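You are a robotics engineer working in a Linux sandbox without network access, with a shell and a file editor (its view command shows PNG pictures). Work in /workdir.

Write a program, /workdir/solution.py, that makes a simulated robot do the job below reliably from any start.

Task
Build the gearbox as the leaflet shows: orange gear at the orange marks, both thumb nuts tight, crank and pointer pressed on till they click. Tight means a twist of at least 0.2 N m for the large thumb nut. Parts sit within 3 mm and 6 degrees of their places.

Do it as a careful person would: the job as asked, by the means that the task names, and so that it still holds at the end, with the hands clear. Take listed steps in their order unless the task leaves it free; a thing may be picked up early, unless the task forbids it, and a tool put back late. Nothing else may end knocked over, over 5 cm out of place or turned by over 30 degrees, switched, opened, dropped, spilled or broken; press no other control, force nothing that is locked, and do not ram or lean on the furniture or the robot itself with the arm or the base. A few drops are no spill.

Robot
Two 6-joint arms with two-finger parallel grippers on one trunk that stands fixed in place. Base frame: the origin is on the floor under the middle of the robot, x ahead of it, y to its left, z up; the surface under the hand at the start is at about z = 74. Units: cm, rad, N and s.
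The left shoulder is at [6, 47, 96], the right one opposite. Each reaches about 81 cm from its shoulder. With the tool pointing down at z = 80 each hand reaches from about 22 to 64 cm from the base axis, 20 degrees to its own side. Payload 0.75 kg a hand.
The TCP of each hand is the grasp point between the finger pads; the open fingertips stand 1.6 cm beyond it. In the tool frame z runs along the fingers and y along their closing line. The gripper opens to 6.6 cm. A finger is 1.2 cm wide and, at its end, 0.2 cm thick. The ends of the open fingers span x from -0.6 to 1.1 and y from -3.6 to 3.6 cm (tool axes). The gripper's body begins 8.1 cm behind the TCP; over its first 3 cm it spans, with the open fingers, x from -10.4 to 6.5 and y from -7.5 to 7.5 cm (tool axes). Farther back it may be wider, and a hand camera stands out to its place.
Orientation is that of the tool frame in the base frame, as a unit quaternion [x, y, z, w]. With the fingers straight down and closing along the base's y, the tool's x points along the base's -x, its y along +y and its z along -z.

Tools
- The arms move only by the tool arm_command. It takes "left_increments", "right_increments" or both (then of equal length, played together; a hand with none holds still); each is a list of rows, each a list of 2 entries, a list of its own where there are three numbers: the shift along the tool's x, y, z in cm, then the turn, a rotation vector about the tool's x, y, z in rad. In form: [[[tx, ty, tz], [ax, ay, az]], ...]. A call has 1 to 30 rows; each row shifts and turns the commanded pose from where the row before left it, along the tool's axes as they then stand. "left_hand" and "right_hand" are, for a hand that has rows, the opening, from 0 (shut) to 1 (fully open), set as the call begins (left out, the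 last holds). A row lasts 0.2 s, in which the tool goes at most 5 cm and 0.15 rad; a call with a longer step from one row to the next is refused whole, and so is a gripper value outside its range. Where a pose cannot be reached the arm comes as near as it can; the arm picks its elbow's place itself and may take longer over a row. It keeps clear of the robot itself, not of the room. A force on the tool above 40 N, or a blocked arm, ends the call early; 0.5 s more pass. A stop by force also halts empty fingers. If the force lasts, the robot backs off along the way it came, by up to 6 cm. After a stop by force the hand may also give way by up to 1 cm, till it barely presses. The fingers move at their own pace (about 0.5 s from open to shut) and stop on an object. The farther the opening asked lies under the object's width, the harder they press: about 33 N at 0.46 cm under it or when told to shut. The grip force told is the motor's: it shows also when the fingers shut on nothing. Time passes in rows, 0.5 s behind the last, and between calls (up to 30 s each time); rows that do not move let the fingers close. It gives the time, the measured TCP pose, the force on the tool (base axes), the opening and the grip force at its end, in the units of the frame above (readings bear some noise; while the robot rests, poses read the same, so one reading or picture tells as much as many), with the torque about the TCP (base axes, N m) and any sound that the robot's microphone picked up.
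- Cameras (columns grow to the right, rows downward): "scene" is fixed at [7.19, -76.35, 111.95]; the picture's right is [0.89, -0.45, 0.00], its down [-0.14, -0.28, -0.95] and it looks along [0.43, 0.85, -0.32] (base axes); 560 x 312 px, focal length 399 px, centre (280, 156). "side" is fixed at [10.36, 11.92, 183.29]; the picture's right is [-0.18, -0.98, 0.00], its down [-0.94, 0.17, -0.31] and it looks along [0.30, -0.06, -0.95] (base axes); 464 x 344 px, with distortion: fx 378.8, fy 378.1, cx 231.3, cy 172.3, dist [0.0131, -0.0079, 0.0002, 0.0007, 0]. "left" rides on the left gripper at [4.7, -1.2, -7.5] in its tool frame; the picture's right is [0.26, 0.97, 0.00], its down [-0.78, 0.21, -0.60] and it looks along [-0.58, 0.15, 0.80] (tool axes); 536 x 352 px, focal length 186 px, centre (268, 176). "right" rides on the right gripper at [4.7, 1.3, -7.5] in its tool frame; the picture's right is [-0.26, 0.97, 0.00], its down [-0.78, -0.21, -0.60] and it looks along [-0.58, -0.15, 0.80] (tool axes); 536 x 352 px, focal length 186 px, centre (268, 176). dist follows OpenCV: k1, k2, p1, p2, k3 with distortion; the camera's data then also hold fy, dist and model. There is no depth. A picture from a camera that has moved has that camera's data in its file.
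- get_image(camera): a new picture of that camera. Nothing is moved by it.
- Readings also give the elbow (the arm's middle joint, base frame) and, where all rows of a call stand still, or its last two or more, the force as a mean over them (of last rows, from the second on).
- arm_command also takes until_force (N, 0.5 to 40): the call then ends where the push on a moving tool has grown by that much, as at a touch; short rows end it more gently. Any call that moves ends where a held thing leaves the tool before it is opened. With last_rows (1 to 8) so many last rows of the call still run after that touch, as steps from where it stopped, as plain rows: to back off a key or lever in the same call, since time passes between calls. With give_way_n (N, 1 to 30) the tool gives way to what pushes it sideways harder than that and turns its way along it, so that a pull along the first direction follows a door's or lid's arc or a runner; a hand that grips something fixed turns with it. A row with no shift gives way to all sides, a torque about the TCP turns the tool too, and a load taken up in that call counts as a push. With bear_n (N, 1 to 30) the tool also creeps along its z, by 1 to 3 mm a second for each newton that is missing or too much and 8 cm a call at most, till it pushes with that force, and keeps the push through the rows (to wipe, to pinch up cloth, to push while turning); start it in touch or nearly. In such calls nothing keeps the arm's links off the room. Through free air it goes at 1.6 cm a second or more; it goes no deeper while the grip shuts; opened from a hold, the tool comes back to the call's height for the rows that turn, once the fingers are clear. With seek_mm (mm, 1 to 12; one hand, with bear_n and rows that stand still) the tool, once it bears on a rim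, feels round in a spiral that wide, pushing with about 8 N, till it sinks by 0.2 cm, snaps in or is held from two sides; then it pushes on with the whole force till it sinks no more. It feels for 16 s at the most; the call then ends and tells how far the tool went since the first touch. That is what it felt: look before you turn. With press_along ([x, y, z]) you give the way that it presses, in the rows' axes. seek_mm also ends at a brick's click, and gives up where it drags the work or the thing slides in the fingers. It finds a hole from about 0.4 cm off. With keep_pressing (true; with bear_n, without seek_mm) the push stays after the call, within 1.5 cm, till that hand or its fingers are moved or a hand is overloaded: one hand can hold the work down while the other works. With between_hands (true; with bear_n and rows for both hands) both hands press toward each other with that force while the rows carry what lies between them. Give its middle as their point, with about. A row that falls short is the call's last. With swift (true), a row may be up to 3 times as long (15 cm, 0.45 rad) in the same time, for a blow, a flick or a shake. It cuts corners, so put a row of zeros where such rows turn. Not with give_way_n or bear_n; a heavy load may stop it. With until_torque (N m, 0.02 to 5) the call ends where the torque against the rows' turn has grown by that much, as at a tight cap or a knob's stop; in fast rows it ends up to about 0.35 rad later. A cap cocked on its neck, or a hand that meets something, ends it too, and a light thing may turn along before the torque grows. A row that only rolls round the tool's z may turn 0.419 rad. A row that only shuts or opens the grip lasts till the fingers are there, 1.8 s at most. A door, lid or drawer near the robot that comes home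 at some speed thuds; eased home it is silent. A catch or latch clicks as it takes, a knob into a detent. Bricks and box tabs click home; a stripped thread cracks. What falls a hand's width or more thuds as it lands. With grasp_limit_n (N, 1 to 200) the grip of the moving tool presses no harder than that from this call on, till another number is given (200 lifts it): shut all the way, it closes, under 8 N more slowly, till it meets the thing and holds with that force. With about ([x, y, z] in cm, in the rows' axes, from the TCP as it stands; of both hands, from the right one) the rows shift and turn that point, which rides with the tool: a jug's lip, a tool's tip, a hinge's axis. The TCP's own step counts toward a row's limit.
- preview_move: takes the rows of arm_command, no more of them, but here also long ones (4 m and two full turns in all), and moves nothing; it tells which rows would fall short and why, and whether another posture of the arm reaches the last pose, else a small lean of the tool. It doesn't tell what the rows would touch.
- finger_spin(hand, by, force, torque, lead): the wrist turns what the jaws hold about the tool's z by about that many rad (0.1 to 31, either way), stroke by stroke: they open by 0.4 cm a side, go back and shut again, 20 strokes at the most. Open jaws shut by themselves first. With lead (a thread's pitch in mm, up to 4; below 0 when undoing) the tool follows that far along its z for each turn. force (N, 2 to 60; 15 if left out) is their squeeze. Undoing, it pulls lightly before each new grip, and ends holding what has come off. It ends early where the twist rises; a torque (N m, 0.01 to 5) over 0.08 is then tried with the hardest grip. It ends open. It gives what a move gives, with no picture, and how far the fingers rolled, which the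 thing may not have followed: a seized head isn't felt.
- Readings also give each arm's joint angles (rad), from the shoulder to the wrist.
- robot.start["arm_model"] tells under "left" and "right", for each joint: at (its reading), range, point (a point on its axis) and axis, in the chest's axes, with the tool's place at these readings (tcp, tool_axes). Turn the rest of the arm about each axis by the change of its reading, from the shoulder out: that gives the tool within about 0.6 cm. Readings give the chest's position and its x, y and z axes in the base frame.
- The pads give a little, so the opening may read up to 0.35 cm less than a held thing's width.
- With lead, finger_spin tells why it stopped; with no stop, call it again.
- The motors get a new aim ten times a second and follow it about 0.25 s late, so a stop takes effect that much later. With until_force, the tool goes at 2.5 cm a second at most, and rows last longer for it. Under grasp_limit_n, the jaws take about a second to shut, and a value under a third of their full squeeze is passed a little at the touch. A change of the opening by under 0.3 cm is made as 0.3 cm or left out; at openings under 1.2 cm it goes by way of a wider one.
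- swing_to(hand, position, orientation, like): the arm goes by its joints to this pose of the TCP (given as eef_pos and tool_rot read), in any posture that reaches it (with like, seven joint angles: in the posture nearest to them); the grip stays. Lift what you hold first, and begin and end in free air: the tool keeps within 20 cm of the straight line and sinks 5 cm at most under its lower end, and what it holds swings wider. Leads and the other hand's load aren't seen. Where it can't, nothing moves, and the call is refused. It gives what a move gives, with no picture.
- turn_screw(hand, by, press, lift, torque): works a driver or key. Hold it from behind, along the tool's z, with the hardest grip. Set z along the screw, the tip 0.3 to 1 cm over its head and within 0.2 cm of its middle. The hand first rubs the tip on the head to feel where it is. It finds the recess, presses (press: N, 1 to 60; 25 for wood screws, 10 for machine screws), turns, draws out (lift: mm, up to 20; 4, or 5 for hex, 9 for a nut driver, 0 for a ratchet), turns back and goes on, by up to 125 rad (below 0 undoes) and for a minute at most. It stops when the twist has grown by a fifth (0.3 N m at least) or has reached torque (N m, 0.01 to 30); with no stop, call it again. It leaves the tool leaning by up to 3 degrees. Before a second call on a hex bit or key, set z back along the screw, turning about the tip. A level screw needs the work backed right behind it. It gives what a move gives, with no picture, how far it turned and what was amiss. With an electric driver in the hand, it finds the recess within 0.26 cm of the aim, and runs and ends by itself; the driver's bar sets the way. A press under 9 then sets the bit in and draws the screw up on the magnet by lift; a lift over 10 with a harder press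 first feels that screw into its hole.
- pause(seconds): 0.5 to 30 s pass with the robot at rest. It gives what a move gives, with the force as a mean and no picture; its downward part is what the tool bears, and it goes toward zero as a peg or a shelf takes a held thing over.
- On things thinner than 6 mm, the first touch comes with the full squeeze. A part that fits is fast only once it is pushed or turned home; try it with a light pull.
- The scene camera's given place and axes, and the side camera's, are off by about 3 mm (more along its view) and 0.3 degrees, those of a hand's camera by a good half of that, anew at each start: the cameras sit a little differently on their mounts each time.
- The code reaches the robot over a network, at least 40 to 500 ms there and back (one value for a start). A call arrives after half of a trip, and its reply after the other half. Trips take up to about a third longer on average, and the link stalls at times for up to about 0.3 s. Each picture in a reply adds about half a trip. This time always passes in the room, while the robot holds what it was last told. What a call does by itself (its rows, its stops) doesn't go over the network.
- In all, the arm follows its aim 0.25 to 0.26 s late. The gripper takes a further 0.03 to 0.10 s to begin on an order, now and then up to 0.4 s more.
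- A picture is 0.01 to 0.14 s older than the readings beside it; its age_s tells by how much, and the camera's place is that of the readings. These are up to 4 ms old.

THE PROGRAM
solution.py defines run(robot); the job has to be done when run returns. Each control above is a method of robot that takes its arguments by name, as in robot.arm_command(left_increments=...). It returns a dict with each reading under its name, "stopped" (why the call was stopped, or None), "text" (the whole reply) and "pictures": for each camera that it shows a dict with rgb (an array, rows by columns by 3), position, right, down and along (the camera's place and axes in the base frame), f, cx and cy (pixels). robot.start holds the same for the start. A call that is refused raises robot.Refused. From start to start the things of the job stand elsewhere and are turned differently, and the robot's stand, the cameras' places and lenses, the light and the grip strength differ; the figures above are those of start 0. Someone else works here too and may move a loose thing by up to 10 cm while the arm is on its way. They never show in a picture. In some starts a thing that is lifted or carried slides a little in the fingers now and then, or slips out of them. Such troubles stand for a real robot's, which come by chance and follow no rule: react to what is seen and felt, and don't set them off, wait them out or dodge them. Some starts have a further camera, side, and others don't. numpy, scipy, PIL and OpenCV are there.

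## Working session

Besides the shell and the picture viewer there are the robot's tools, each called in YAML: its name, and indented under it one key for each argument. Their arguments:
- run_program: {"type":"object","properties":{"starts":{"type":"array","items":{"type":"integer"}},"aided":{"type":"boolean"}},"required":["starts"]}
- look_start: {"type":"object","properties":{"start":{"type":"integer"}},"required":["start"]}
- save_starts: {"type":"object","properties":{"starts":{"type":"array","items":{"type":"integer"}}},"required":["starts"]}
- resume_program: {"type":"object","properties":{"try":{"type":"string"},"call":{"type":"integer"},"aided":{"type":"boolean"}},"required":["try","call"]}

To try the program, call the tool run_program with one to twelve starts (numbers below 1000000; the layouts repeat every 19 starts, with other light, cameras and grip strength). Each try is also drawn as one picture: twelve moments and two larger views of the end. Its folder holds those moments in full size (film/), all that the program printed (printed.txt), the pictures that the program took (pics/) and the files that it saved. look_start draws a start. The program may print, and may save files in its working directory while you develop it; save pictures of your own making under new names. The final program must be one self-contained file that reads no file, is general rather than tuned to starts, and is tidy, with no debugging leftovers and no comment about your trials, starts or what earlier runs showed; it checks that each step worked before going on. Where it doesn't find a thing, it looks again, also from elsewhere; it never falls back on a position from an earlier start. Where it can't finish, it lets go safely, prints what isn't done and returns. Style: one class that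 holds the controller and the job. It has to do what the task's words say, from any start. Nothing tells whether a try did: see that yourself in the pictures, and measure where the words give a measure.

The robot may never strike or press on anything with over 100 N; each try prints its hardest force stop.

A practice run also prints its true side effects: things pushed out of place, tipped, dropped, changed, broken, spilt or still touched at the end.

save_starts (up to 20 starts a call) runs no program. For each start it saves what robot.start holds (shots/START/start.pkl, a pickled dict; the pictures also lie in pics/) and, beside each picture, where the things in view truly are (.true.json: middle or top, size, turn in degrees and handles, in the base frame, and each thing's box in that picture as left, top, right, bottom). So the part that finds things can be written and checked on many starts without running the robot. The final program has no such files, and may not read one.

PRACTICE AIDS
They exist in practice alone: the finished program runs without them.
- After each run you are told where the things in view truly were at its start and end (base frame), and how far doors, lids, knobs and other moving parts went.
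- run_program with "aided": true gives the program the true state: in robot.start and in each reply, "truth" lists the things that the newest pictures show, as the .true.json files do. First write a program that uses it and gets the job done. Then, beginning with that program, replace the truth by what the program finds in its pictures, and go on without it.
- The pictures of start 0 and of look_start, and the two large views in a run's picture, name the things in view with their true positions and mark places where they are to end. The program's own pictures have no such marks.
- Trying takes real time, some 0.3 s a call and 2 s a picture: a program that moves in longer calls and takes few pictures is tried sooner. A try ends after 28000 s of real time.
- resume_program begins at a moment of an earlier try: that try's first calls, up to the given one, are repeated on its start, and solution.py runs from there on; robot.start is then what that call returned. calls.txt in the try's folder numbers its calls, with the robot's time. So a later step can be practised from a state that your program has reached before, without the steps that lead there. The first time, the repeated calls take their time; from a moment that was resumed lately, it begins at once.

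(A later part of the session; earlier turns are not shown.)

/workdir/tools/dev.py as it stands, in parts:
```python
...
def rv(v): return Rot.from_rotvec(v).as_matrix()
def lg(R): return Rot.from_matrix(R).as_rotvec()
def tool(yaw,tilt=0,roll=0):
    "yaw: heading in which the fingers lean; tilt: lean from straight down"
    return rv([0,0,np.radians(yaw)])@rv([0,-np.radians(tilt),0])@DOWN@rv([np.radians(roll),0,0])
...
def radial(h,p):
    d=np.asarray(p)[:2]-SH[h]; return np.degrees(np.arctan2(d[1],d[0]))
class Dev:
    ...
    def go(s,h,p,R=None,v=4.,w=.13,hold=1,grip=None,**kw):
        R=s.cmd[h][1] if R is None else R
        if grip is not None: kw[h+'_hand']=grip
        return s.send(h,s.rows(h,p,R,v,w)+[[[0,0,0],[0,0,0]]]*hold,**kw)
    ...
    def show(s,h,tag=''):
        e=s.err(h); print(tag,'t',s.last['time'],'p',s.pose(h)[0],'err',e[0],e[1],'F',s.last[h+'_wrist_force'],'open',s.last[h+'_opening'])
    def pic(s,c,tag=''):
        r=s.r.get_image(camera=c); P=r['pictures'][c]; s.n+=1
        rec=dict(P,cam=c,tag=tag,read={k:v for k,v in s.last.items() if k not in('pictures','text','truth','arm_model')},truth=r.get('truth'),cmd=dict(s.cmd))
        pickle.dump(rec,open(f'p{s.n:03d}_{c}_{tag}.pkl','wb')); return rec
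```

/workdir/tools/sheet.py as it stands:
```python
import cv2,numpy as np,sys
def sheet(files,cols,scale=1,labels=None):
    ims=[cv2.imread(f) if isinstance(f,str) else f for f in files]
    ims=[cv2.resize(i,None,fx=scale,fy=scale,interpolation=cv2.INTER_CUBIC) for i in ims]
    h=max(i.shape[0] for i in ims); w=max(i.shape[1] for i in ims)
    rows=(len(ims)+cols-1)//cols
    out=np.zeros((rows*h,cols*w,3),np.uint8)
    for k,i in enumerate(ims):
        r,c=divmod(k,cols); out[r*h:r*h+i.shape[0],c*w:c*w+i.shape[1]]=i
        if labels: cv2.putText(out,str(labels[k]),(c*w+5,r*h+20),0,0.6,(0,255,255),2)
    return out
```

View /workdir/view/a.png

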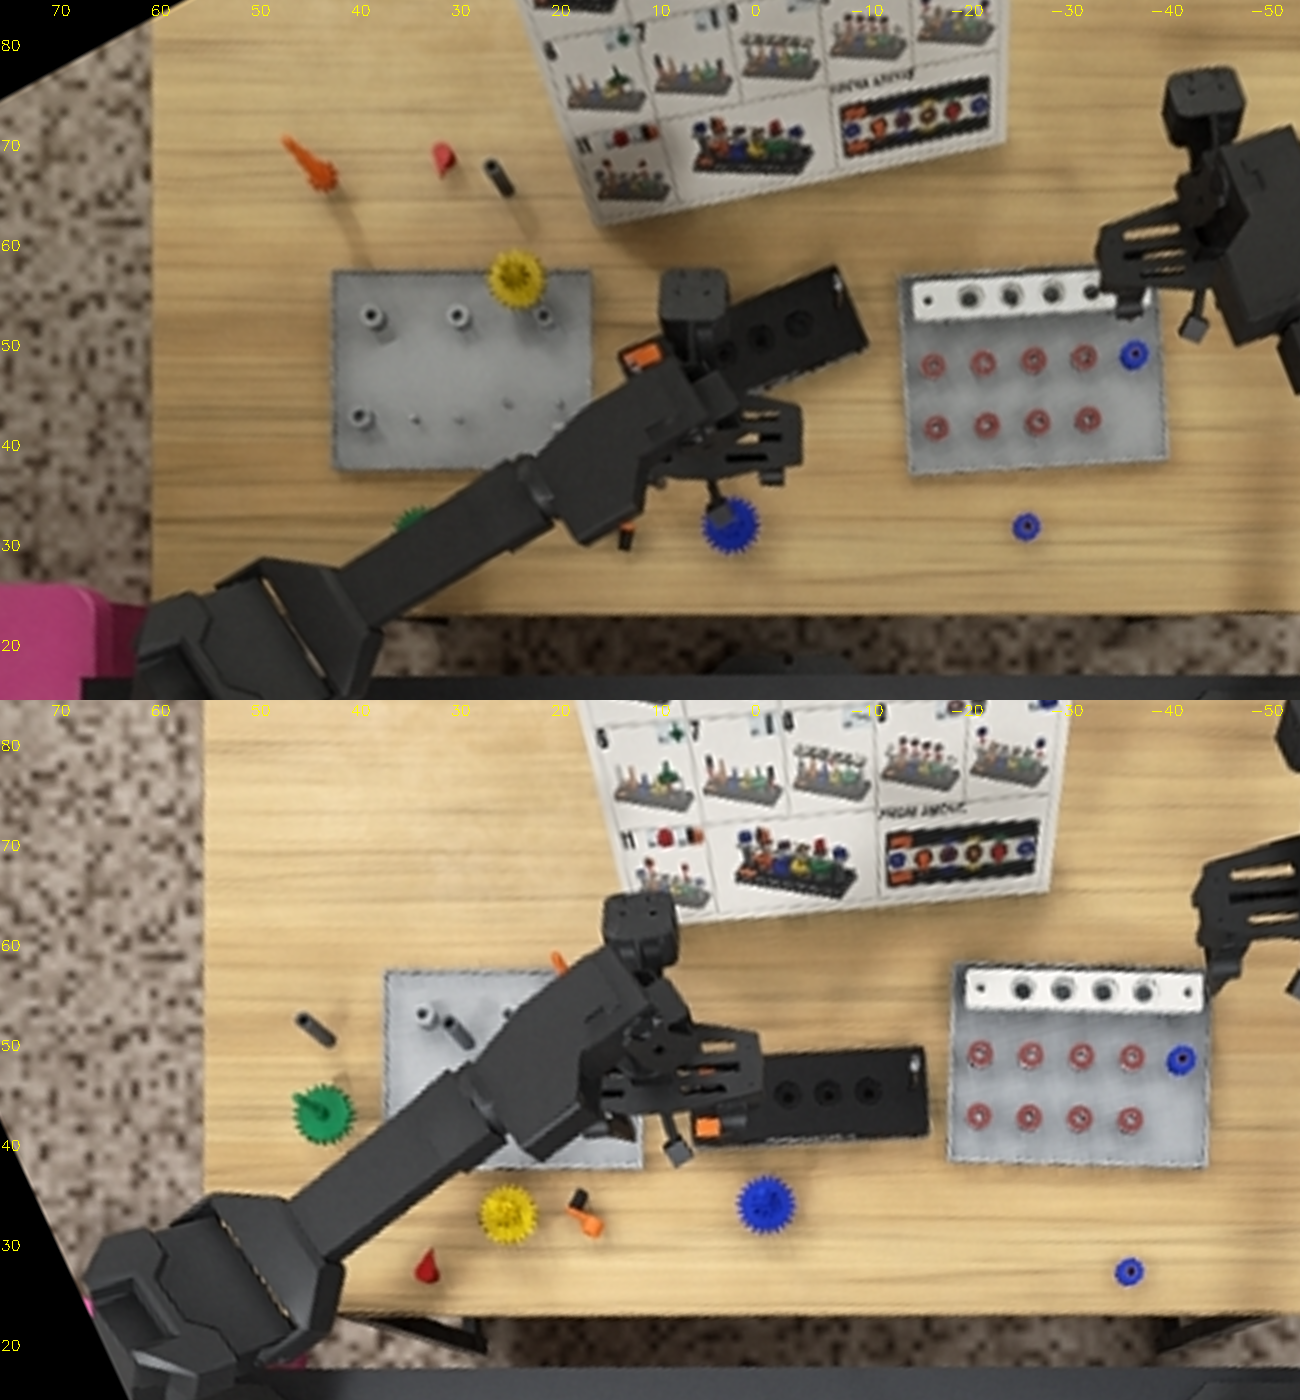

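```bash
cd /workdir; cat > solution.py <<'E'
import sys; sys.path.insert(0,'/workdir/tools')
from dev import *
def run(robot):
    d=Dev(robot)
    def look(h,t,tag,views):
        t=np.array(t,float)
        for dyaw,tilt,dist in views:
            R=tool(radial(h,t)+dyaw,tilt); p=t-R@[0.5,0,dist]
            c=d.cmd[h][0].copy(); c[2]=max(c[2],90); d.go(h,c,hold=0)
            d.go(h,[p[0],p[1],max(p[2],90)],R,hold=0); d.go(h,p,R,v=3,hold=2); d.pic(h,tag)
    look('left',[34.4,-2,78],'blue',[(0,5,7),(0,40,7),(20,55,8)])
    look('left',[33.0,17,75],'crank',[(0,5,5),(-40,20,6),(30,30,6)])
    look('left',[33.2,23.2,78],'yellow',[(0,5,7),(0,40,7)])
    look('left',[28,32.5,75],'pointer',[(0,0,5),(20,25,5)])
    look('left',[42.8,40.7,79],'green',[(0,5,8),(0,40,7),(0,55,8)])
    look('left',[51.6,42.2,77],'sleeve',[(0,5,6),(30,40,7)])
    look('left',[55.5,16.7,79],'orange',[(0,10,8),(0,40,7),(0,55,8)])
    look('left',[43,25,75],'tray',[(0,0,12)])
    look('left',[45.4,-1,76],'base',[(0,20,12),(30,30,9)])
    d.go('left',[30,35,100],tool(-20))
    look('right',[45.4,-6.2,76],'base',[(0,5,12),(0,20,5),(-30,30,9)])
    look('right',[45,-16.3,81],'stud',[(0,45,6)])
    look('right',[27.3,-37.5,75],'nut',[(0,0,4),(0,30,4)])
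    look('right',[43,-33,75.5],'bear',[(0,0,4),(0,30,3.5),(-40,50,6)])
    look('right',[48.5,-42.5,75.5],'nut2',[(0,0,4),(0,45,4)])
    look('right',[55.6,-33.4,76],'bridge',[(0,5,12),(0,20,4),(0,45,6)])
    d.go('right',[35,-30,100],tool(20))
    for g in (1,.8,.6,.4,.3,.2,.1,0):
        d.go('right',[35,-30,100],grip=g,hold=4); d.show('right'); d.pic('right','grip')
E
```

```text
(no output)
```

run_program:
  starts: [9]
  aided: true

```text
start 9: the program ran to its end; ended at 209 s after 158 calls; force stops 0; side effects: none; picture: runs/004_start9/film.png
truly, at the start (base frame, cm): gearbox base middle [45.4, -6.2, 79.0], turned -87.0 degrees; orange gear shaft middle [55.5, 16.7, 79.0], turned -62.0 degrees; blue gear shaft middle [34.4, -2.0, 77.8], turned 96.0 degrees; yellow gear shaft middle [33.2, 23.2, 77.8], turned -67.0 degrees; green gear shaft middle [42.8, 40.7, 78.6], turned -139.0 degrees; red-sealed bearing middle [49.6, -23.3, 75.3], turned -92.0 degrees; red-sealed bearing middle [49.4, -28.3, 75.3], turned -92.0 degrees; red-sealed bearing middle [49.3, -33.2, 75.3], turned -92.0 degrees; red-sealed bearing middle [49.2, -38.2, 75.3], turned -92.0 degrees; red-sealed bearing middle [43.4, -23.1, 75.3], turned -92.0 degrees; red-sealed bearing middle [43.2, -28.1, 75.3], turned -92.0 degrees; red-sealed bearing middle [43.1, -33.1, 75.3], turned -92.0 degrees; red-sealed bearing middle [43.0, -38.1, 75.3], turned -92.0 degrees; bearing bridge middle [55.6, -33.4, 75.8], turned -92.0 degrees; pillar sleeve middle [51.2, 28.1, 76.9], turned -70.0 degrees; pillar sleeve middle [51.6, 42.2, 76.5], turned -120.0 degrees
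truly, at the end (base frame, cm): gearbox base middle [45.4, -6.2, 79.0], turned -87.0 degrees; orange gear shaft middle [55.5, 16.7, 79.0], turned -62.0 degrees; blue gear shaft middle [34.4, -2.0, 77.8], turned 96.0 degrees; yellow gear shaft middle [33.2, 23.2, 77.8], turned -67.0 degrees; green gear shaft middle [42.8, 40.7, 78.6], turned -139.0 degrees; red-sealed bearing middle [49.6, -23.3, 75.3], turned -92.0 degrees; red-sealed bearing middle [49.4, -28.3, 75.3], turned -92.0 degrees; red-sealed bearing middle [49.3, -33.2, 75.3], turned -92.0 degrees; red-sealed bearing middle [49.2, -38.2, 75.3], turned -92.0 degrees; red-sealed bearing middle [43.4, -23.1, 75.3], turned -92.0 degrees; red-sealed bearing middle [43.2, -28.1, 75.3], turned -92.0 degrees; red-sealed bearing middle [43.1, -33.1, 75.3], turned -92.0 degrees; red-sealed bearing middle [43.0, -38.1, 75.3], turned -92.0 degrees; bearing bridge middle [55.6, -33.4, 75.8], turned -92.0 degrees; pillar sleeve middle [51.2, 28.1, 76.9], turned -70.0 degrees; pillar sleeve middle [51.6, 42.2, 76.5], turned -120.0 degrees
 t 192.2 p [ 50.29 -34.03  83.43] err [ 15.29  -4.03 -16.57] [ 12.322 -37.579  -4.317] F [2.9, 0.7, -2.5] open 6.6
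 t 194.3 p [ 50.18 -34.04  83.4 ] err [ 15.18  -4.04 -16.6 ] [ 12.268 -37.254  -4.204] F [1.9, 1.0, -1.7] open 5.3
 t 196.6 p [ 50.15 -34.    83.41] err [ 15.15  -4.   -16.59] [ 12.268 -37.254  -4.204] F [1.5, 0.3, -0.6] open 4.01
 t 199.0 p [ 50.12 -33.96  83.42] err [ 15.12  -3.96 -16.58] [ 12.149 -37.264  -3.973] F [0.7, 0.9, -1.8] open 2.58
 t 201.4 p [ 50.   -33.93  83.36] err [ 15.    -3.93 -16.64] [ 12.199 -36.886  -3.992] F [0.6, 0.5, -1.4] open 2.01
 t 203.5 p [ 50.01 -33.93  83.39] err [ 15.01  -3.93 -16.61] [ 12.203 -36.897  -4.223] F [1.4, 0.3, -0.4] open 1.29
 t 205.9 p [ 50.01 -33.92  83.41] err [ 15.01  -3.92 -16.59] [ 12.318 -36.876  -4.223] F [0.9, 0.4, -0.5] open 0.61
 t 208.0 p [ 50.02 -33.89  83.42] err [ 15.02  -3.89 -16.58] [ 12.215 -36.988  -3.875] F [0.1, 1.1, -1.5] open 0.0
```

```bash
cd /workdir; head -20 runs/004_start9/printed.txt | cut -c1-250; python3 - <<'E'
import sys,glob,pickle; sys.path.insert(0,'tools')
from sheet import *
from dev import *
fs=sorted(glob.glob('runs/004_start9/p0*.pkl'))
R=[pickle.load(open(f,'rb')) for f in fs]
for f,r in zip(fs,R):
    h=r['cam']; print(f[-22:],np.array(r['read'][h+'_eef_pos'])-r['cmd'][h][0], r['read'][h+'_joint angles'])
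ims=[cv2.cvtColor(r['rgb'],cv2.COLOR_RGB2BGR)[:230,110:430][::-1,::-1].copy() for r in R]
cv2.imwrite('view/a.png',sheet(ims[:20],4,1.55,[f[16:-4] for f in fs]))
cv2.imwrite('view/b.png',sheet(ims[20:],4,1.55,[f[16:-4] for f in fs[20:]]))
E
```

```text
 t 192.2 p [ 50.29 -34.03  83.43] err [ 15.29  -4.03 -16.57] [ 12.322 -37.579  -4.317] F [2.9, 0.7, -2.5] open 6.6
 t 194.3 p [ 50.18 -34.04  83.4 ] err [ 15.18  -4.04 -16.6 ] [ 12.268 -37.254  -4.204] F [1.9, 1.0, -1.7] open 5.3
 t 196.6 p [ 50.15 -34.    83.41] err [ 15.15  -4.   -16.59] [ 12.268 -37.254  -4.204] F [1.5, 0.3, -0.6] open 4.01
 t 199.0 p [ 50.12 -33.96  83.42] err [ 15.12  -3.96 -16.58] [ 12.149 -37.264  -3.973] F [0.7, 0.9, -1.8] open 2.58
 t 201.4 p [ 50.   -33.93  83.36] err [ 15.    -3.93 -16.64] [ 12.199 -36.886  -3.992] F [0.6, 0.5, -1.4] open 2.01
 t 203.5 p [ 50.01 -33.93  83.39] err [ 15.01  -3.93 -16.61] [ 12.203 -36.897  -4.223] F [1.4, 0.3, -0.4] open 1.29
 t 205.9 p [ 50.01 -33.92  83.41] err [ 15.01  -3.92 -16.59] [ 12.318 -36.876  -4.223] F [0.9, 0.4, -0.5] open 0.61
 t 208.0 p [ 50.02 -33.89  83.42] err [ 15.02  -3.89 -16.58] [ 12.215 -36.988  -3.875] F [0.1, 1.1, -1.5] open 0.0
rt9/p001_left_blue.pkl [0.336 0.033 0.733] [1.042, 0.791, 0.0, 1.023, -0.005, 1.227, 0.009]
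rt9/p002_left_blue.pkl [ 0.344 -0.152  0.756] [1.044, 0.445, 0.0, 1.899, -0.068, 0.087, 0.07]
rt9/p003_left_blue.pkl [ 0.287 -0.13   0.732] [1.258, 0.489, 0.0, 2.051, -2.093, 0.536, 2.506]
t9/p004_left_crank.pkl [ 0.188 -0.244  0.635] [0.838, 0.396, 0.0, 1.943, 0.003, 0.698, -0.005]
t9/p005_left_crank.pkl [ 0.035 -0.401  0.561] [0.684, 0.307, 0.0, 2.124, 0.557, 0.524, -1.316]
t9/p006_left_crank.pkl [ 0.341 -0.274  0.704] [1.044, 0.271, 0.0, 2.288, -1.152, 0.375, 1.787]
9/p007_left_yellow.pkl [ 0.014 -0.424  0.603] [0.724, 0.173, 0.0, 2.086, 0.009, 0.778, -0.003]
9/p008_left_yellow.pkl [ 0.048 -0.401  0.606] [0.728, -0.012, 0.0, 2.683, 0.012, -0.243, -0.005]
/p009_left_pointer.pkl [ 0.233 -0.465  0.46 ] [0.581, 0.127, 0.0, 2.403, 0.026, 0.59, -0.023]
/p010_left_pointer.pkl [ 0.405 -0.354  0.447] [0.777, 0.005, 0.0, 2.754, -1.662, 0.216, 2.175]
t9/p011_left_green.pkl [ 0.006 -0.344  0.327] [0.169, 0.166, 0.0, 2.023, 0.026, 0.855, -0.014]
t9/p012_left_green.pkl [ 0.007 -0.215  4.336] [0.173, -0.187, 0.0, 2.599, 0.248, 0.023, -0.229]
t9/p013_left_green.pkl [-0.053 -0.277  4.412] [0.187, -0.157, 0.0, 2.834, 0.028, -0.503, 0.003]
9/p014_left_sleeve.pkl [-0.135 -0.403  4.319] [0.108, 0.407, 0.0, 1.649, 0.016, 0.995, -0.005]
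9/p015_left_sleeve.pkl [ 0.011 -0.066  4.506] [0.368, 0.194, 0.0, 2.189, -1.154, 0.513, 1.768]
9/p016_left_orange.pkl [0.255 0.162 4.595] [0.543, 0.702, 0.0, 0.997, 0.005, 1.26, 0.007]
9/p017_left_orange.pkl [0.161 0.071 4.556] [0.545, 0.377, 0.0, 1.805, 0.017, 0.262, -0.005]
9/p018_left_orange.pkl [ 0.085 -0.172  4.582] [0.55, 0.337, 0.0, 2.075, -0.014, -0.234, 0.024]
rt9/p019_left_tray.pkl [-0.04  -0.314  4.57 ] [0.539, 0.335, 0.0, 1.604, 0.009, 1.194, 0.0]
rt9/p020_left_base.pkl [ 0.276 -0.069  4.623] [0.88, 0.627, 0.0, 1.145, 0.003, 1.019, 0.003]
rt9/p021_left_base.pkl [ 0.256 -0.012  4.596] [1.019, 0.63, 0.0, 1.312, -0.435, 0.813, 0.899]
t9/p022_right_base.pkl [ 0.121 -0.026  0.212] [0.805, 0.759, 0.0, 0.998, -0.009, 1.295, 0.01]
t9/p023_right_base.pkl [0.162 0.152 0.461] [0.805, 0.668, 0.0, 1.454, -0.012, 0.668, 0.005]
t9/p024_right_base.pkl [0.309 0.051 0.416] [0.958, 0.539, 0.0, 1.632, -0.579, 0.625, 1.091]
t9/p025_right_stud.pkl [ 0.526 -0.194  0.544] [0.66, 0.248, 0.0, 2.222, 0.063, -0.119, -0.072]
rt9/p026_right_nut.pkl [0.623 0.306 0.46 ] [0.421, 0.099, 0.0, 2.508, 0.002, 0.518, -0.012]
rt9/p027_right_nut.pkl [0.721 0.188 1.446] [0.403, -0.051, 0.0, 2.929, -0.044, -0.274, 0.024]
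t9/p028_right_bear.pkl [0.422 0.233 1.5  ] [0.361, 0.426, 0.0, 1.869, 0.005, 0.834, -0.01]
t9/p029_right_bear.pkl [0.402 0.176 1.469] [0.363, 0.262, 0.0, 2.353, 0.113, -0.003, -0.113]
t9/p030_right_bear.pkl [0.525 0.089 1.48 ] [0.827, 0.379, 0.0, 2.374, -1.625, 0.789, 2.627]
t9/p031_right_nut2.pkl [0.513 0.147 1.58 ] [0.106, 0.51, 0.0, 1.716, 0.003, 0.911, 0.0]
t9/p032_right_nut2.pkl [0.521 0.091 1.508] [0.108, 0.344, 0.0, 2.426, 0.005, -0.417, -0.002]
/p033_right_bridge.pkl [ 0.548 -0.085  1.532] [0.264, 0.559, 0.0, 1.312, -0.003, 1.182, 0.003]
/p034_right_bridge.pkl [ 0.486 -0.012  1.6  ] [0.265, 0.536, 0.0, 1.698, -0.002, 0.553, 0.003]
/p035_right_bridge.pkl [0.491 0.088 1.574] [0.267, 0.403, 0.0, 2.15, 0.01, -0.197, -0.003]
t9/p036_right_grip.pkl [ 15.29  -4.03 -16.57] [0.288, 0.321, 0.0, 2.162, 0.253, -0.031, -0.239]
t9/p037_right_grip.pkl [ 15.18  -4.04 -16.6 ] [0.29, 0.319, 0.0, 2.164, 0.298, -0.026, -0.284]
t9/p038_right_grip.pkl [ 15.15  -4.   -16.59] [0.29, 0.318, 0.0, 2.164, 0.298, -0.026, -0.283]
t9/p039_right_grip.pkl [ 15.12  -3.96 -16.58] [0.29, 0.318, 0.0, 2.166, 0.295, -0.026, -0.284]
t9/p040_right_grip.pkl [ 15.    -3.93 -16.64] [0.291, 0.318, 0.0, 2.164, 0.3, -0.017, -0.288]
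t9/p041_right_grip.pkl [ 15.01  -3.93 -16.61] [0.291, 0.316, 0.0, 2.164, 0.312, -0.017, -0.297]
t9/p042_right_grip.pkl [ 15.01  -3.92 -16.59] [0.291, 0.316, 0.0, 2.164, 0.325, -0.017, -0.307]
t9/p043_right_grip.pkl [ 15.02  -3.89 -16.58] [0.291, 0.316, 0.0, 2.164, 0.321, -0.017, -0.311]
```

View /workdir/view/a.png

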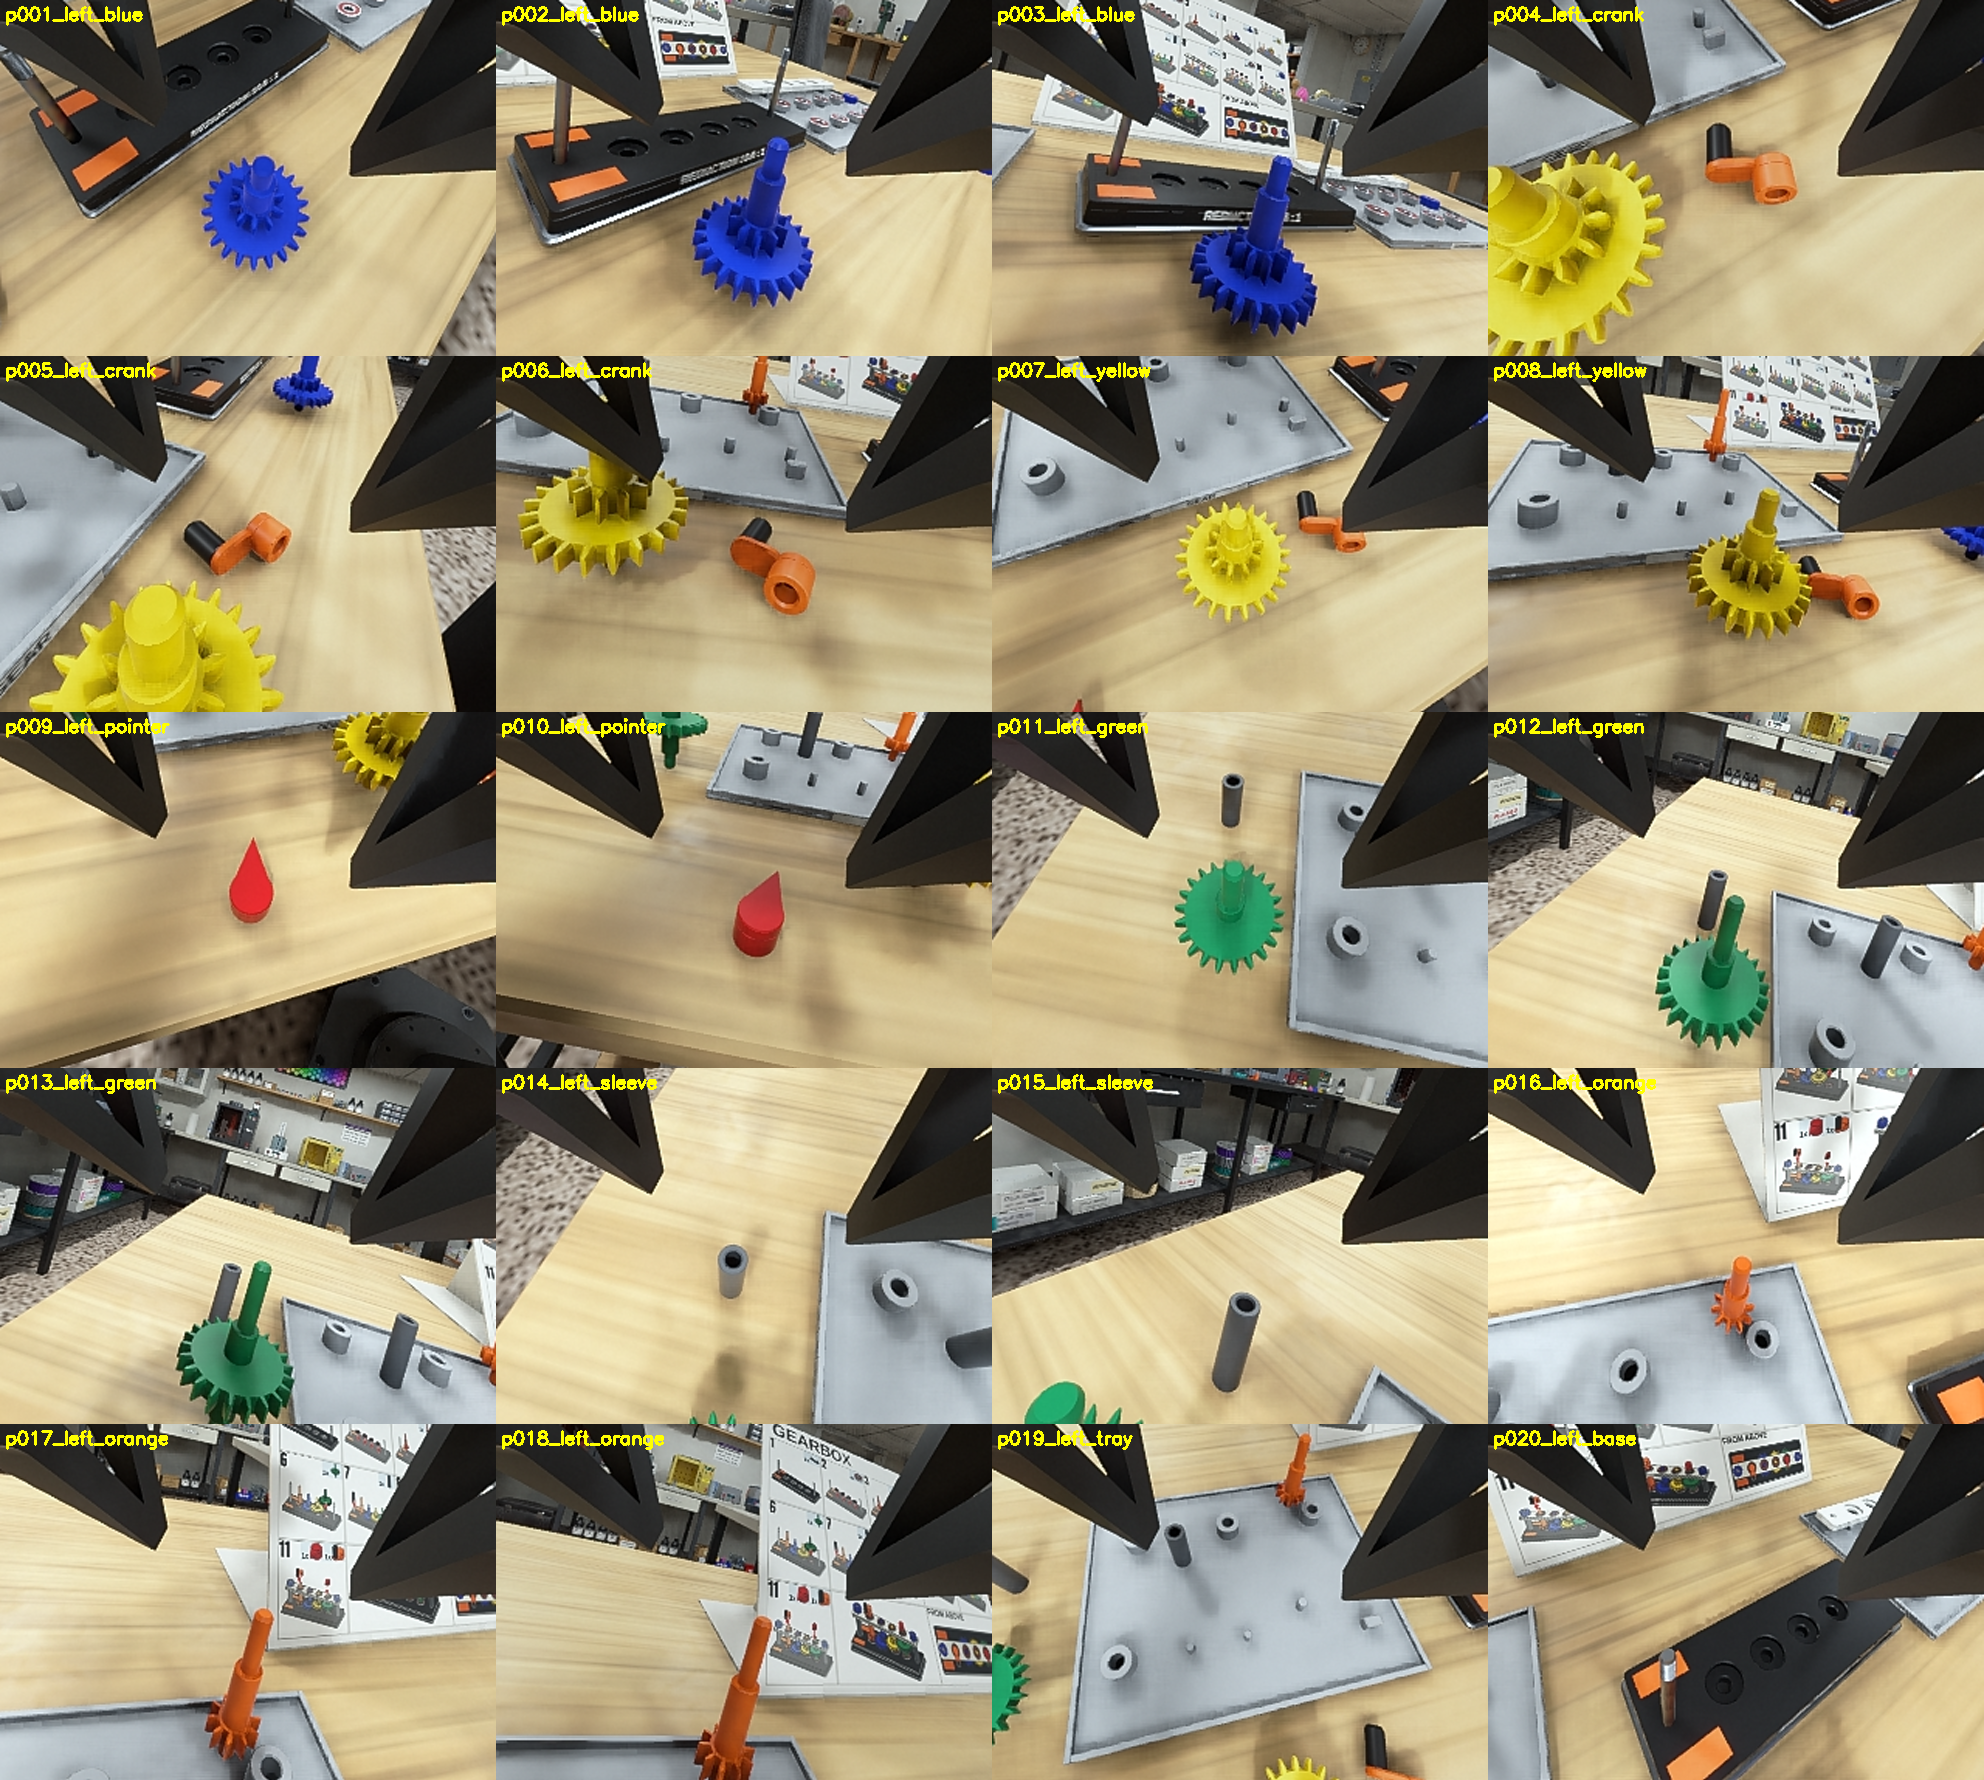

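View /workdir/view/b.png

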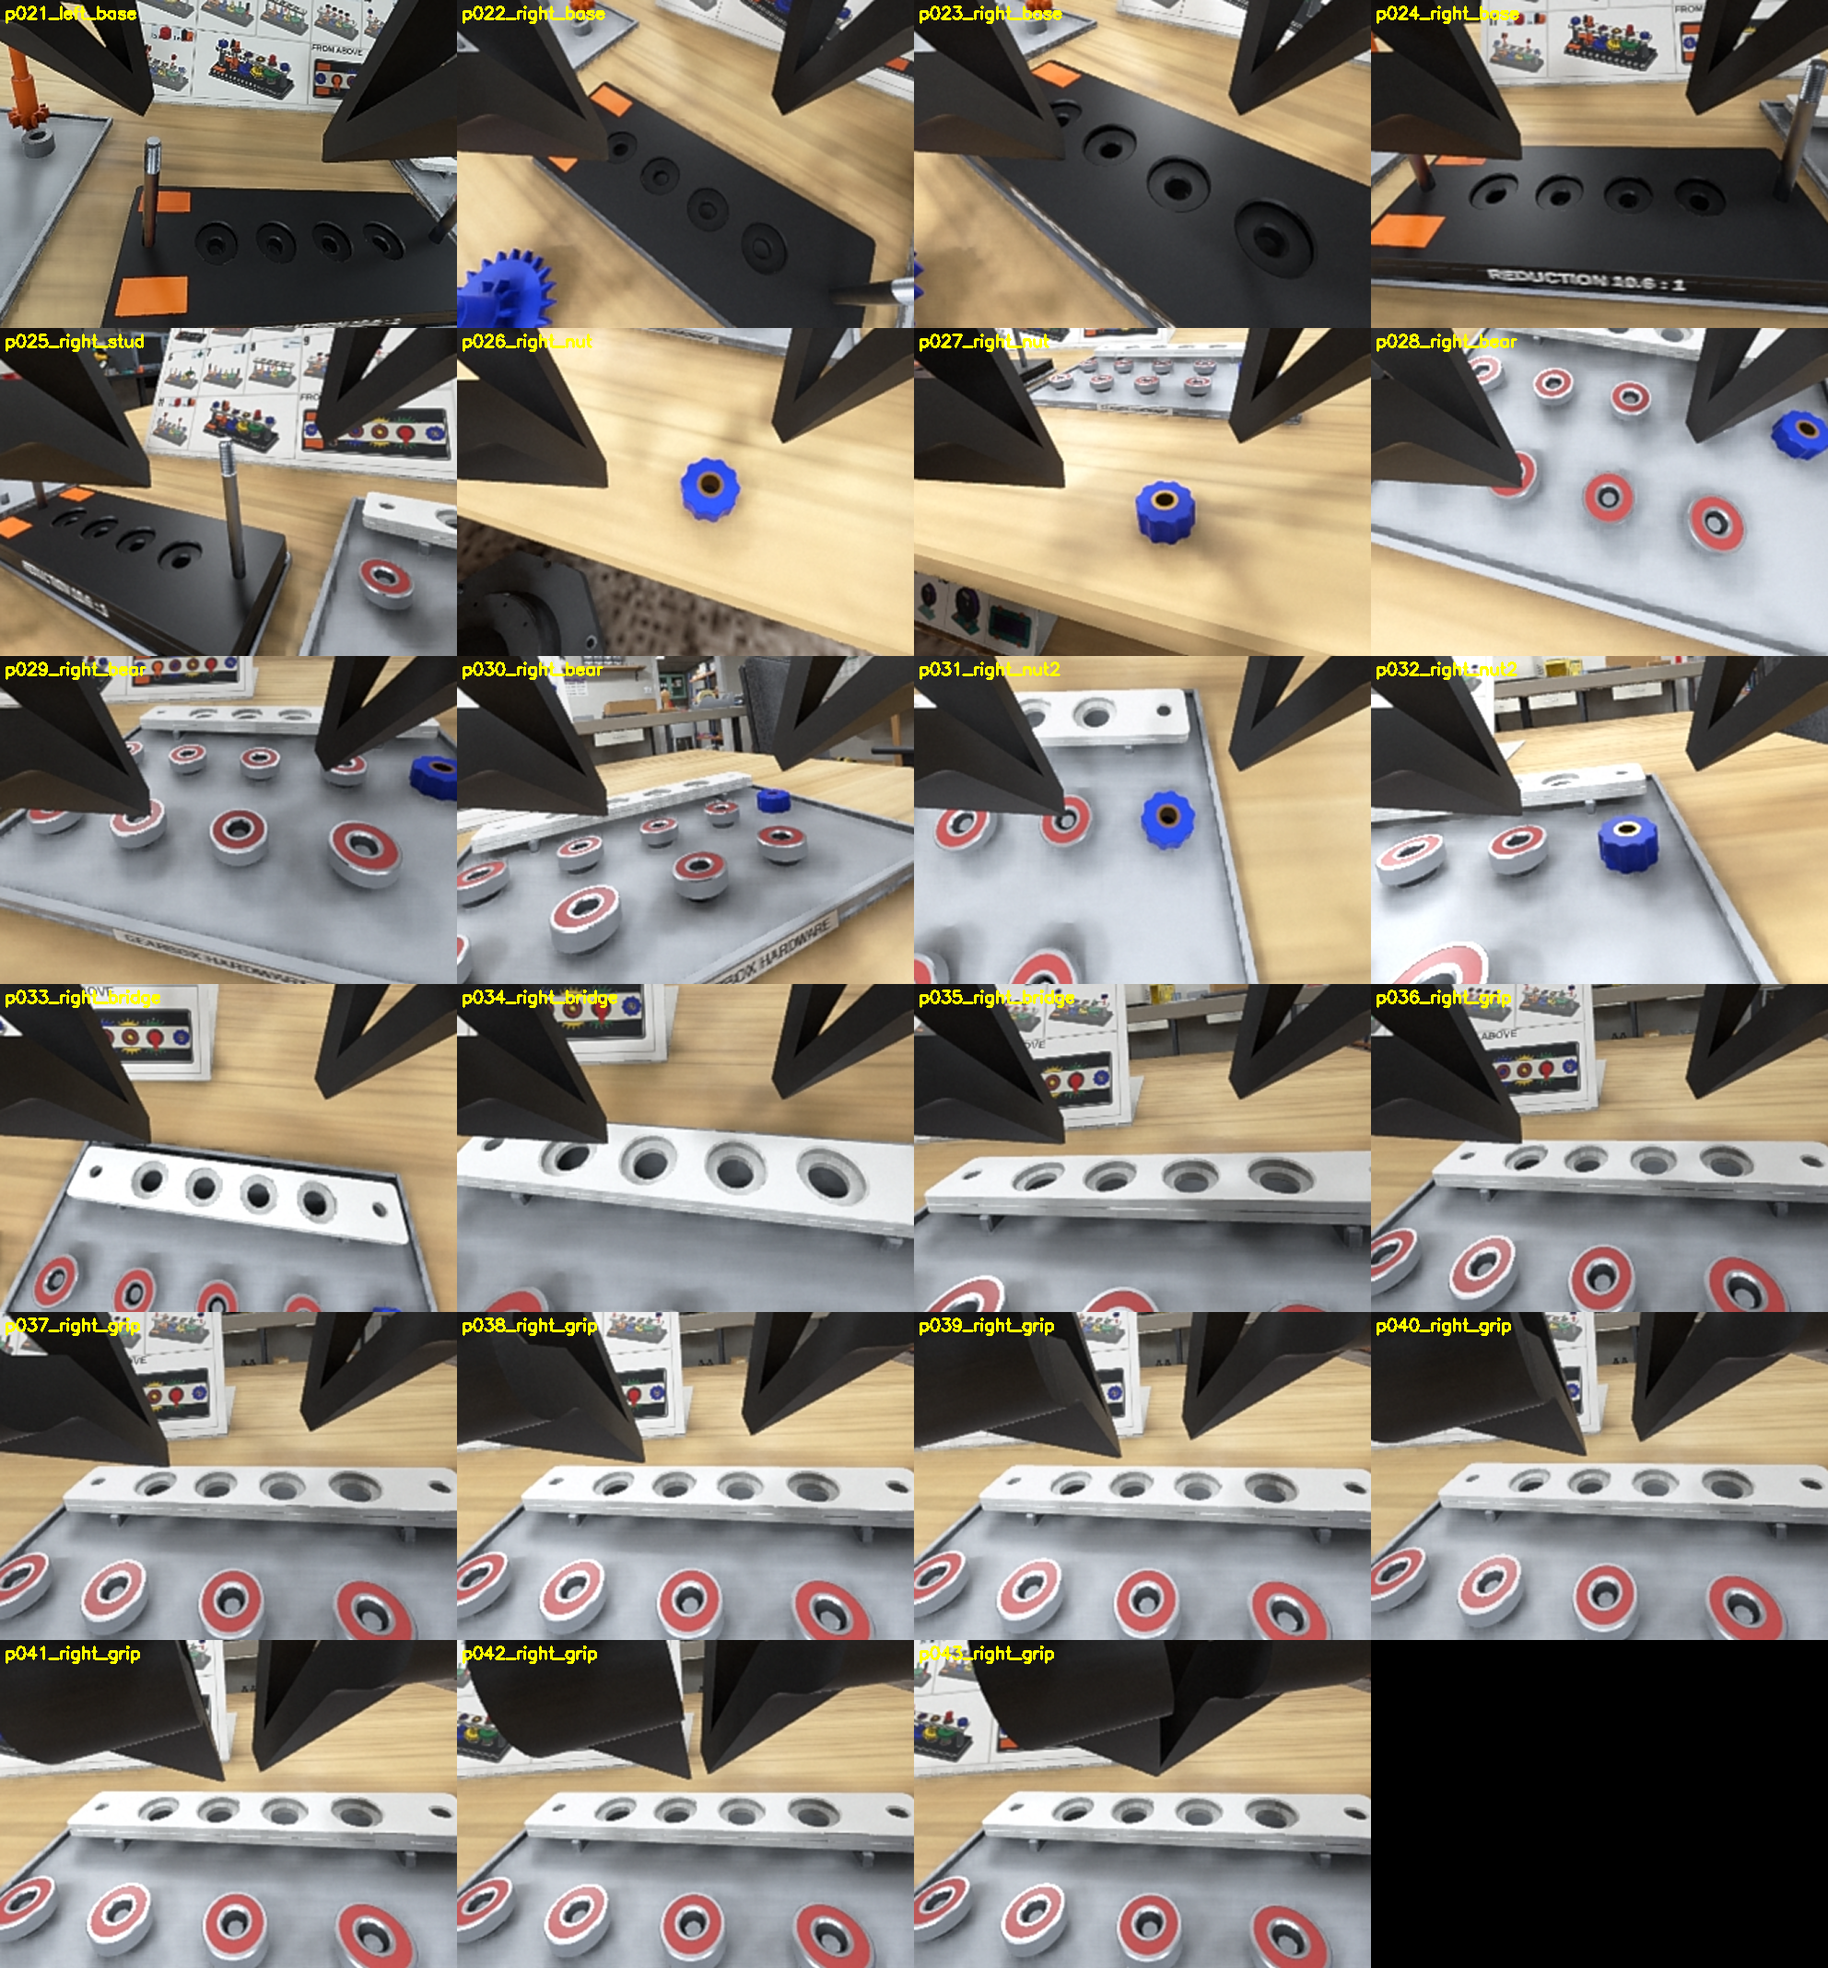

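```bash
cd /workdir; cat >> tools/dev.py <<'E'

L1=np.hypot(30,6); A1=np.arctan2(6,30); L2=30.; L3=20.
def Rz(a): return rv([0,0,a])
def Ry(a): return rv([0,a,0])
S3={'left':np.array([6,47.,96]),'right':np.array([6,-47.,96])}
def fk(h,q):
    R=Rz(q[0])@Ry(q[1]); p=S3[h]+R@[6,0,30]
    R=R@Ry(q[2]); p=p+R@[0,0,L2]
    R=R@Rz(q[3])@Ry(q[4])@Rz(q[5])
    return p+R@[0,0,L3],R
def ik(h,p,R,near=None):
    w=np.asarray(p)-R[:,2]*L3-S3[h]; r=np.hypot(w[0],w[1]); D=np.hypot(r,w[2])
    c=(D*D-L1*L1-L2*L2)/(2*L1*L2)
    if abs(c)>1: return None
    e=np.arccos(c); a=np.arctan2(r,w[2])-np.arctan2(L2*np.sin(e),L1+L2*c)
    q0=np.arctan2(w[1],w[0]); q1=a-A1; q2=e+A1
    M=(Rz(q0)@Ry(q1+q2)).T@R
    q4=np.arccos(np.clip(M[2,2],-1,1)); q3=np.arctan2(M[1,2],M[0,2]); q5=np.arctan2(M[2,1],-M[2,0])
    return np.array([q0,q1,q2,q3,q4,q5])
def qread(h,r):
    q=np.array(r[h+'_joint angles'])[[0,1,3,4,5,6]]
    return q*([-1,1,1,-1,1,-1] if h=='left' else 1)
def qlike(h,q):
    q=np.array(q)*([-1,1,1,-1,1,-1] if h=='left' else 1); return np.insert(q,2,0).tolist()
def rpose(h,r): return np.array(r[h+'_eef_pos']),Rot.from_quat(r[h+'_tool_rot']).as_matrix()
def _swing(s,h,p,R):
    q=ik(h,p,R)
    s.last=s.r.swing_to(hand=h,position=list(map(float,p)),orientation=Rot.from_matrix(R).as_quat().tolist(),like=qlike(h,q))
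    s.cmd[h]=(np.array(p,float),R); return s.last
Dev.swing=_swing
E
python3 - <<'E'
import sys,glob,pickle; sys.path.insert(0,'tools')
from dev import *
for f in sorted(glob.glob('runs/004_start9/p0*.pkl'))[:34:3]:
    r=pickle.load(open(f,'rb')); h=r['cam']; q=qread(h,r['read']); p,R=rpose(h,r['read']); p2,R2=fk(h,q)
    print(p-p2,np.degrees(lg(R@R2.T)),ik(h,p,R)-q)
E
cat > solution.py <<'E'
import sys; sys.path.insert(0,'/workdir/tools')
from dev import *
def run(robot):
    d=Dev(robot); h='left'; log=[]
    p=np.array([45,10,92.]); R=tool(radial(h,p),15)
    r=d.swing(h,p,R); print(r['text'][:700]); d.show(h)
    q0=ik(h,p,R); q=q0.copy()
    def step(q,tag,hold=0):
        P,RR=fk(h,q); d.go(h,P,RR,hold=hold); log.append((tag,d.last['time'],q.copy(),dict(d.last)))
    for i in range(3): step(q,'z')
    for j,s in enumerate([.002,.002,.003,.006,.005,.008]):
        for sg,n in ((1,12),(-1,18),(1,6)):
            for i in range(n):
                q[j]+=sg*s; step(q,j)
    pickle.dump(log,open('log.pkl','wb'))
    r=d.go(h,[70,10,92]); print(r['text'][:1200]); d.show(h)
E
```

```text
[0.006 0.018 0.045] [-0.002 -0.04  -0.019] [ 0.    -0.001  0.001  0.001 -0.     0.   ]
[-0.015  0.041  0.032] [0.019 0.043 0.179] [ 0.    -0.001  0.001 -0.     0.001 -0.003]
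[-0.007  0.012  0.045] [-0.099 -0.113  0.046] [ 0.    -0.003  0.002  0.    -0.002 -0.001]
[-0.032  0.018  0.028] [ 0.013 -0.112  0.003] [-0.002 -0.002  0.002  0.003  0.002 -0.005]
[-0.082  0.005  0.008] [-0.087  0.027  0.134] [-0.002 -0.003  0.002  3.136  1.005  3.143]
[-0.052  0.039  0.031] [0.004 0.015 0.147] [-0.    -0.003  0.004  0.    -0.001 -0.003]
[-0.021 -0.001  0.007] [ 0.021 -0.003 -0.047] [-0.    -0.001  0.001  0.     0.     0.   ]
[ 0.014 -0.061  0.046] [-0.006  0.104 -0.082] [-0.001 -0.001 -0.     0.001  0.002 -0.   ]
[-0.008 -0.022  0.087] [ 0.058 -0.113  0.018] [-0.    -0.003  0.002 -3.144  0.239  3.143]
[-0.051  0.006  0.035] [ 0.011 -0.013 -0.087] [ 0.001 -0.002  0.002  0.    -0.     0.002]
[-0.001  0.023  0.106] [ 0.084 -0.084 -0.009] [-0.    -0.003  0.001  0.002  0.    -0.001]
[-0.067 -0.004  0.027] [ 0.019 -0.007 -0.037] [ 0.    -0.002  0.003 -0.    -0.001  0.001]
```

run_program:
  starts: [9]

```text
start 9: the program ran to its end; ended at 215 s after 221 calls; force stops 0; side effects: none; picture: runs/005_start9/film.png
truly, at the start (base frame, cm): gearbox base middle [45.4, -6.2, 79.0], turned -87.0 degrees; orange gear shaft middle [55.5, 16.7, 79.0], turned -62.0 degrees; blue gear shaft middle [34.4, -2.0, 77.8], turned 96.0 degrees; yellow gear shaft middle [33.2, 23.2, 77.8], turned -67.0 degrees; green gear shaft middle [42.8, 40.7, 78.6], turned -139.0 degrees; red-sealed bearing middle [49.6, -23.3, 75.3], turned -92.0 degrees; red-sealed bearing middle [49.4, -28.3, 75.3], turned -92.0 degrees; red-sealed bearing middle [49.3, -33.2, 75.3], turned -92.0 degrees; red-sealed bearing middle [49.2, -38.2, 75.3], turned -92.0 degrees; red-sealed bearing middle [43.4, -23.1, 75.3], turned -92.0 degrees; red-sealed bearing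 middle [43.2, -28.1, 75.3], turned -92.0 degrees; red-sealed bearing middle [43.1, -33.1, 75.3], turned -92.0 degrees; red-sealed bearing middle [43.0, -38.1, 75.3], turned -92.0 degrees; bearing bridge middle [55.6, -33.4, 75.8], turned -92.0 degrees; pillar sleeve middle [51.2, 28.1, 76.9], turned -70.0 degrees; pillar sleeve middle [51.6, 42.2, 76.5], turned -120.0 degrees
truly, at the end (base frame, cm): gearbox base middle [45.4, -6.2, 79.0], turned -87.0 degrees; orange gear shaft middle [55.5, 16.7, 79.0], turned -62.0 degrees; blue gear shaft middle [34.4, -2.0, 77.8], turned 96.0 degrees; yellow gear shaft middle [33.2, 23.2, 77.8], turned -67.0 degrees; green gear shaft middle [42.8, 40.7, 78.6], turned -139.0 degrees; red-sealed bearing middle [49.6, -23.3, 75.3], turned -92.0 degrees; red-sealed bearing middle [49.4, -28.3, 75.3], turned -92.0 degrees; red-sealed bearing middle [49.3, -33.2, 75.3], turned -92.0 degrees; red-sealed bearing middle [49.2, -38.2, 75.3], turned -92.0 degrees; red-sealed bearing middle [43.4, -23.1, 75.3], turned -92.0 degrees; red-sealed bearing middle [43.2, -28.1, 75.3], turned -92.0 degrees; red-sealed bearing middle [43.1, -33.1, 75.3], turned -92.0 degrees; red-sealed bearing middle [43.0, -38.1, 75.3], turned -92.0 degrees; bearing bridge middle [55.6, -33.4, 75.8], turned -92.0 degrees; pillar sleeve middle [51.2, 28.1, 76.9], turned -70.0 degrees; pillar sleeve middle [51.6, 42.2, 76.5], turned -120.0 degrees
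time: 1.6
left_eef_pos: [44.7, 10.15, 90.08]
left_tool_rot: [0.367, 0.924, -0.041, 0.102]
left_wrist_force: [4.1, -4.6, -0.4]
left_torque: [0.03, 0.01, 0.07]
left_opening: 6.6
left_grasp_force: 0.0
left_joint angles: [0.761, 0.539, 0.0, 1.34, -0.002, 1.044, 0.003]
left_elbow: [20.92, 32.81, 118.7]
right_eef_pos: [43.49, -39.75, 106.43]
right_tool_rot: [0.004, 1.0, -0.003, -0.01]
right_wrist_force: [0.8, 0.0, 0.0]
right_torque: [0.04, 0.0, 0.0]
right_opening: 6.6
right_grasp_force: 0.0
right_joint angles: [0.192, 0.091, 0.0, 1.445, -0.002, 1.628, 0.199]
right_elbow: [14.49, -45.3, 125.29]
chest position: [-0.02, 0.01, 96.0]
chest axes: [[1.0, 0.0, 0.0], [0.0, 1.0, 0.0], [0.0, 0.0, 1.0]]
 t 1.6 p [44.7  10.15 90.08] err [-0.3   0.15 -1.92] [1.599 1.765 0.161] F [4.1, -4.6, -0.4] open 6.6
time: 215.2
left_eef_pos: [57.66, 10.2, 90.49]
left_tool_rot: [0.367, 0.923, -0.044, 0.106]
left_wrist_force: [-2.3, 2.3, -0.1]
left_torque: [-0.01, -0.02, 0.07]
left_opening: 6.6
left_grasp_force: 0.0
left_joint angles: [0.607, 1.115, 0.0, 0.251, 0.037, 1.55, -0.147]
left_elbow: [30.3, 30.09, 103.8]
left hand out of reach, approached as far as the arm can: row 4 (row 4: the arm is stretched; short by 1.4 cm and 0.0 rad)
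right_eef_pos: [43.46, -39.71, 106.41]
right_tool_rot: [0.003, 1.0, -0.003, -0.01]
right_wrist_force: [-0.8, -0.4, -0.1]
right_torque: [0.02, -0.01, 0.02]
right_opening: 6.6
right_grasp_force: 0.1
right_joint angles: [0.192, 0.089, 0.0, 1.447, 0.0, 1.628, 0.199]
right_elbow: [14.5, -45.41, 125.28]
left joints allow a turn about the tool's z of: [2.793, -3.142]
chest position: [-0.02, 0.01, 96.0]
chest axes: [[1.0, 0.0, 0.0], [0.0, 1.0, 0.0], [0.0, 0.0, 1.0]]
 t 215.2 p [57.66 10.2  90.49] err [-12.34   0.2   -1.51] [1.109 1.456 0.1  ] F [-2.3, 2.3, -0.1] open 6.6
```

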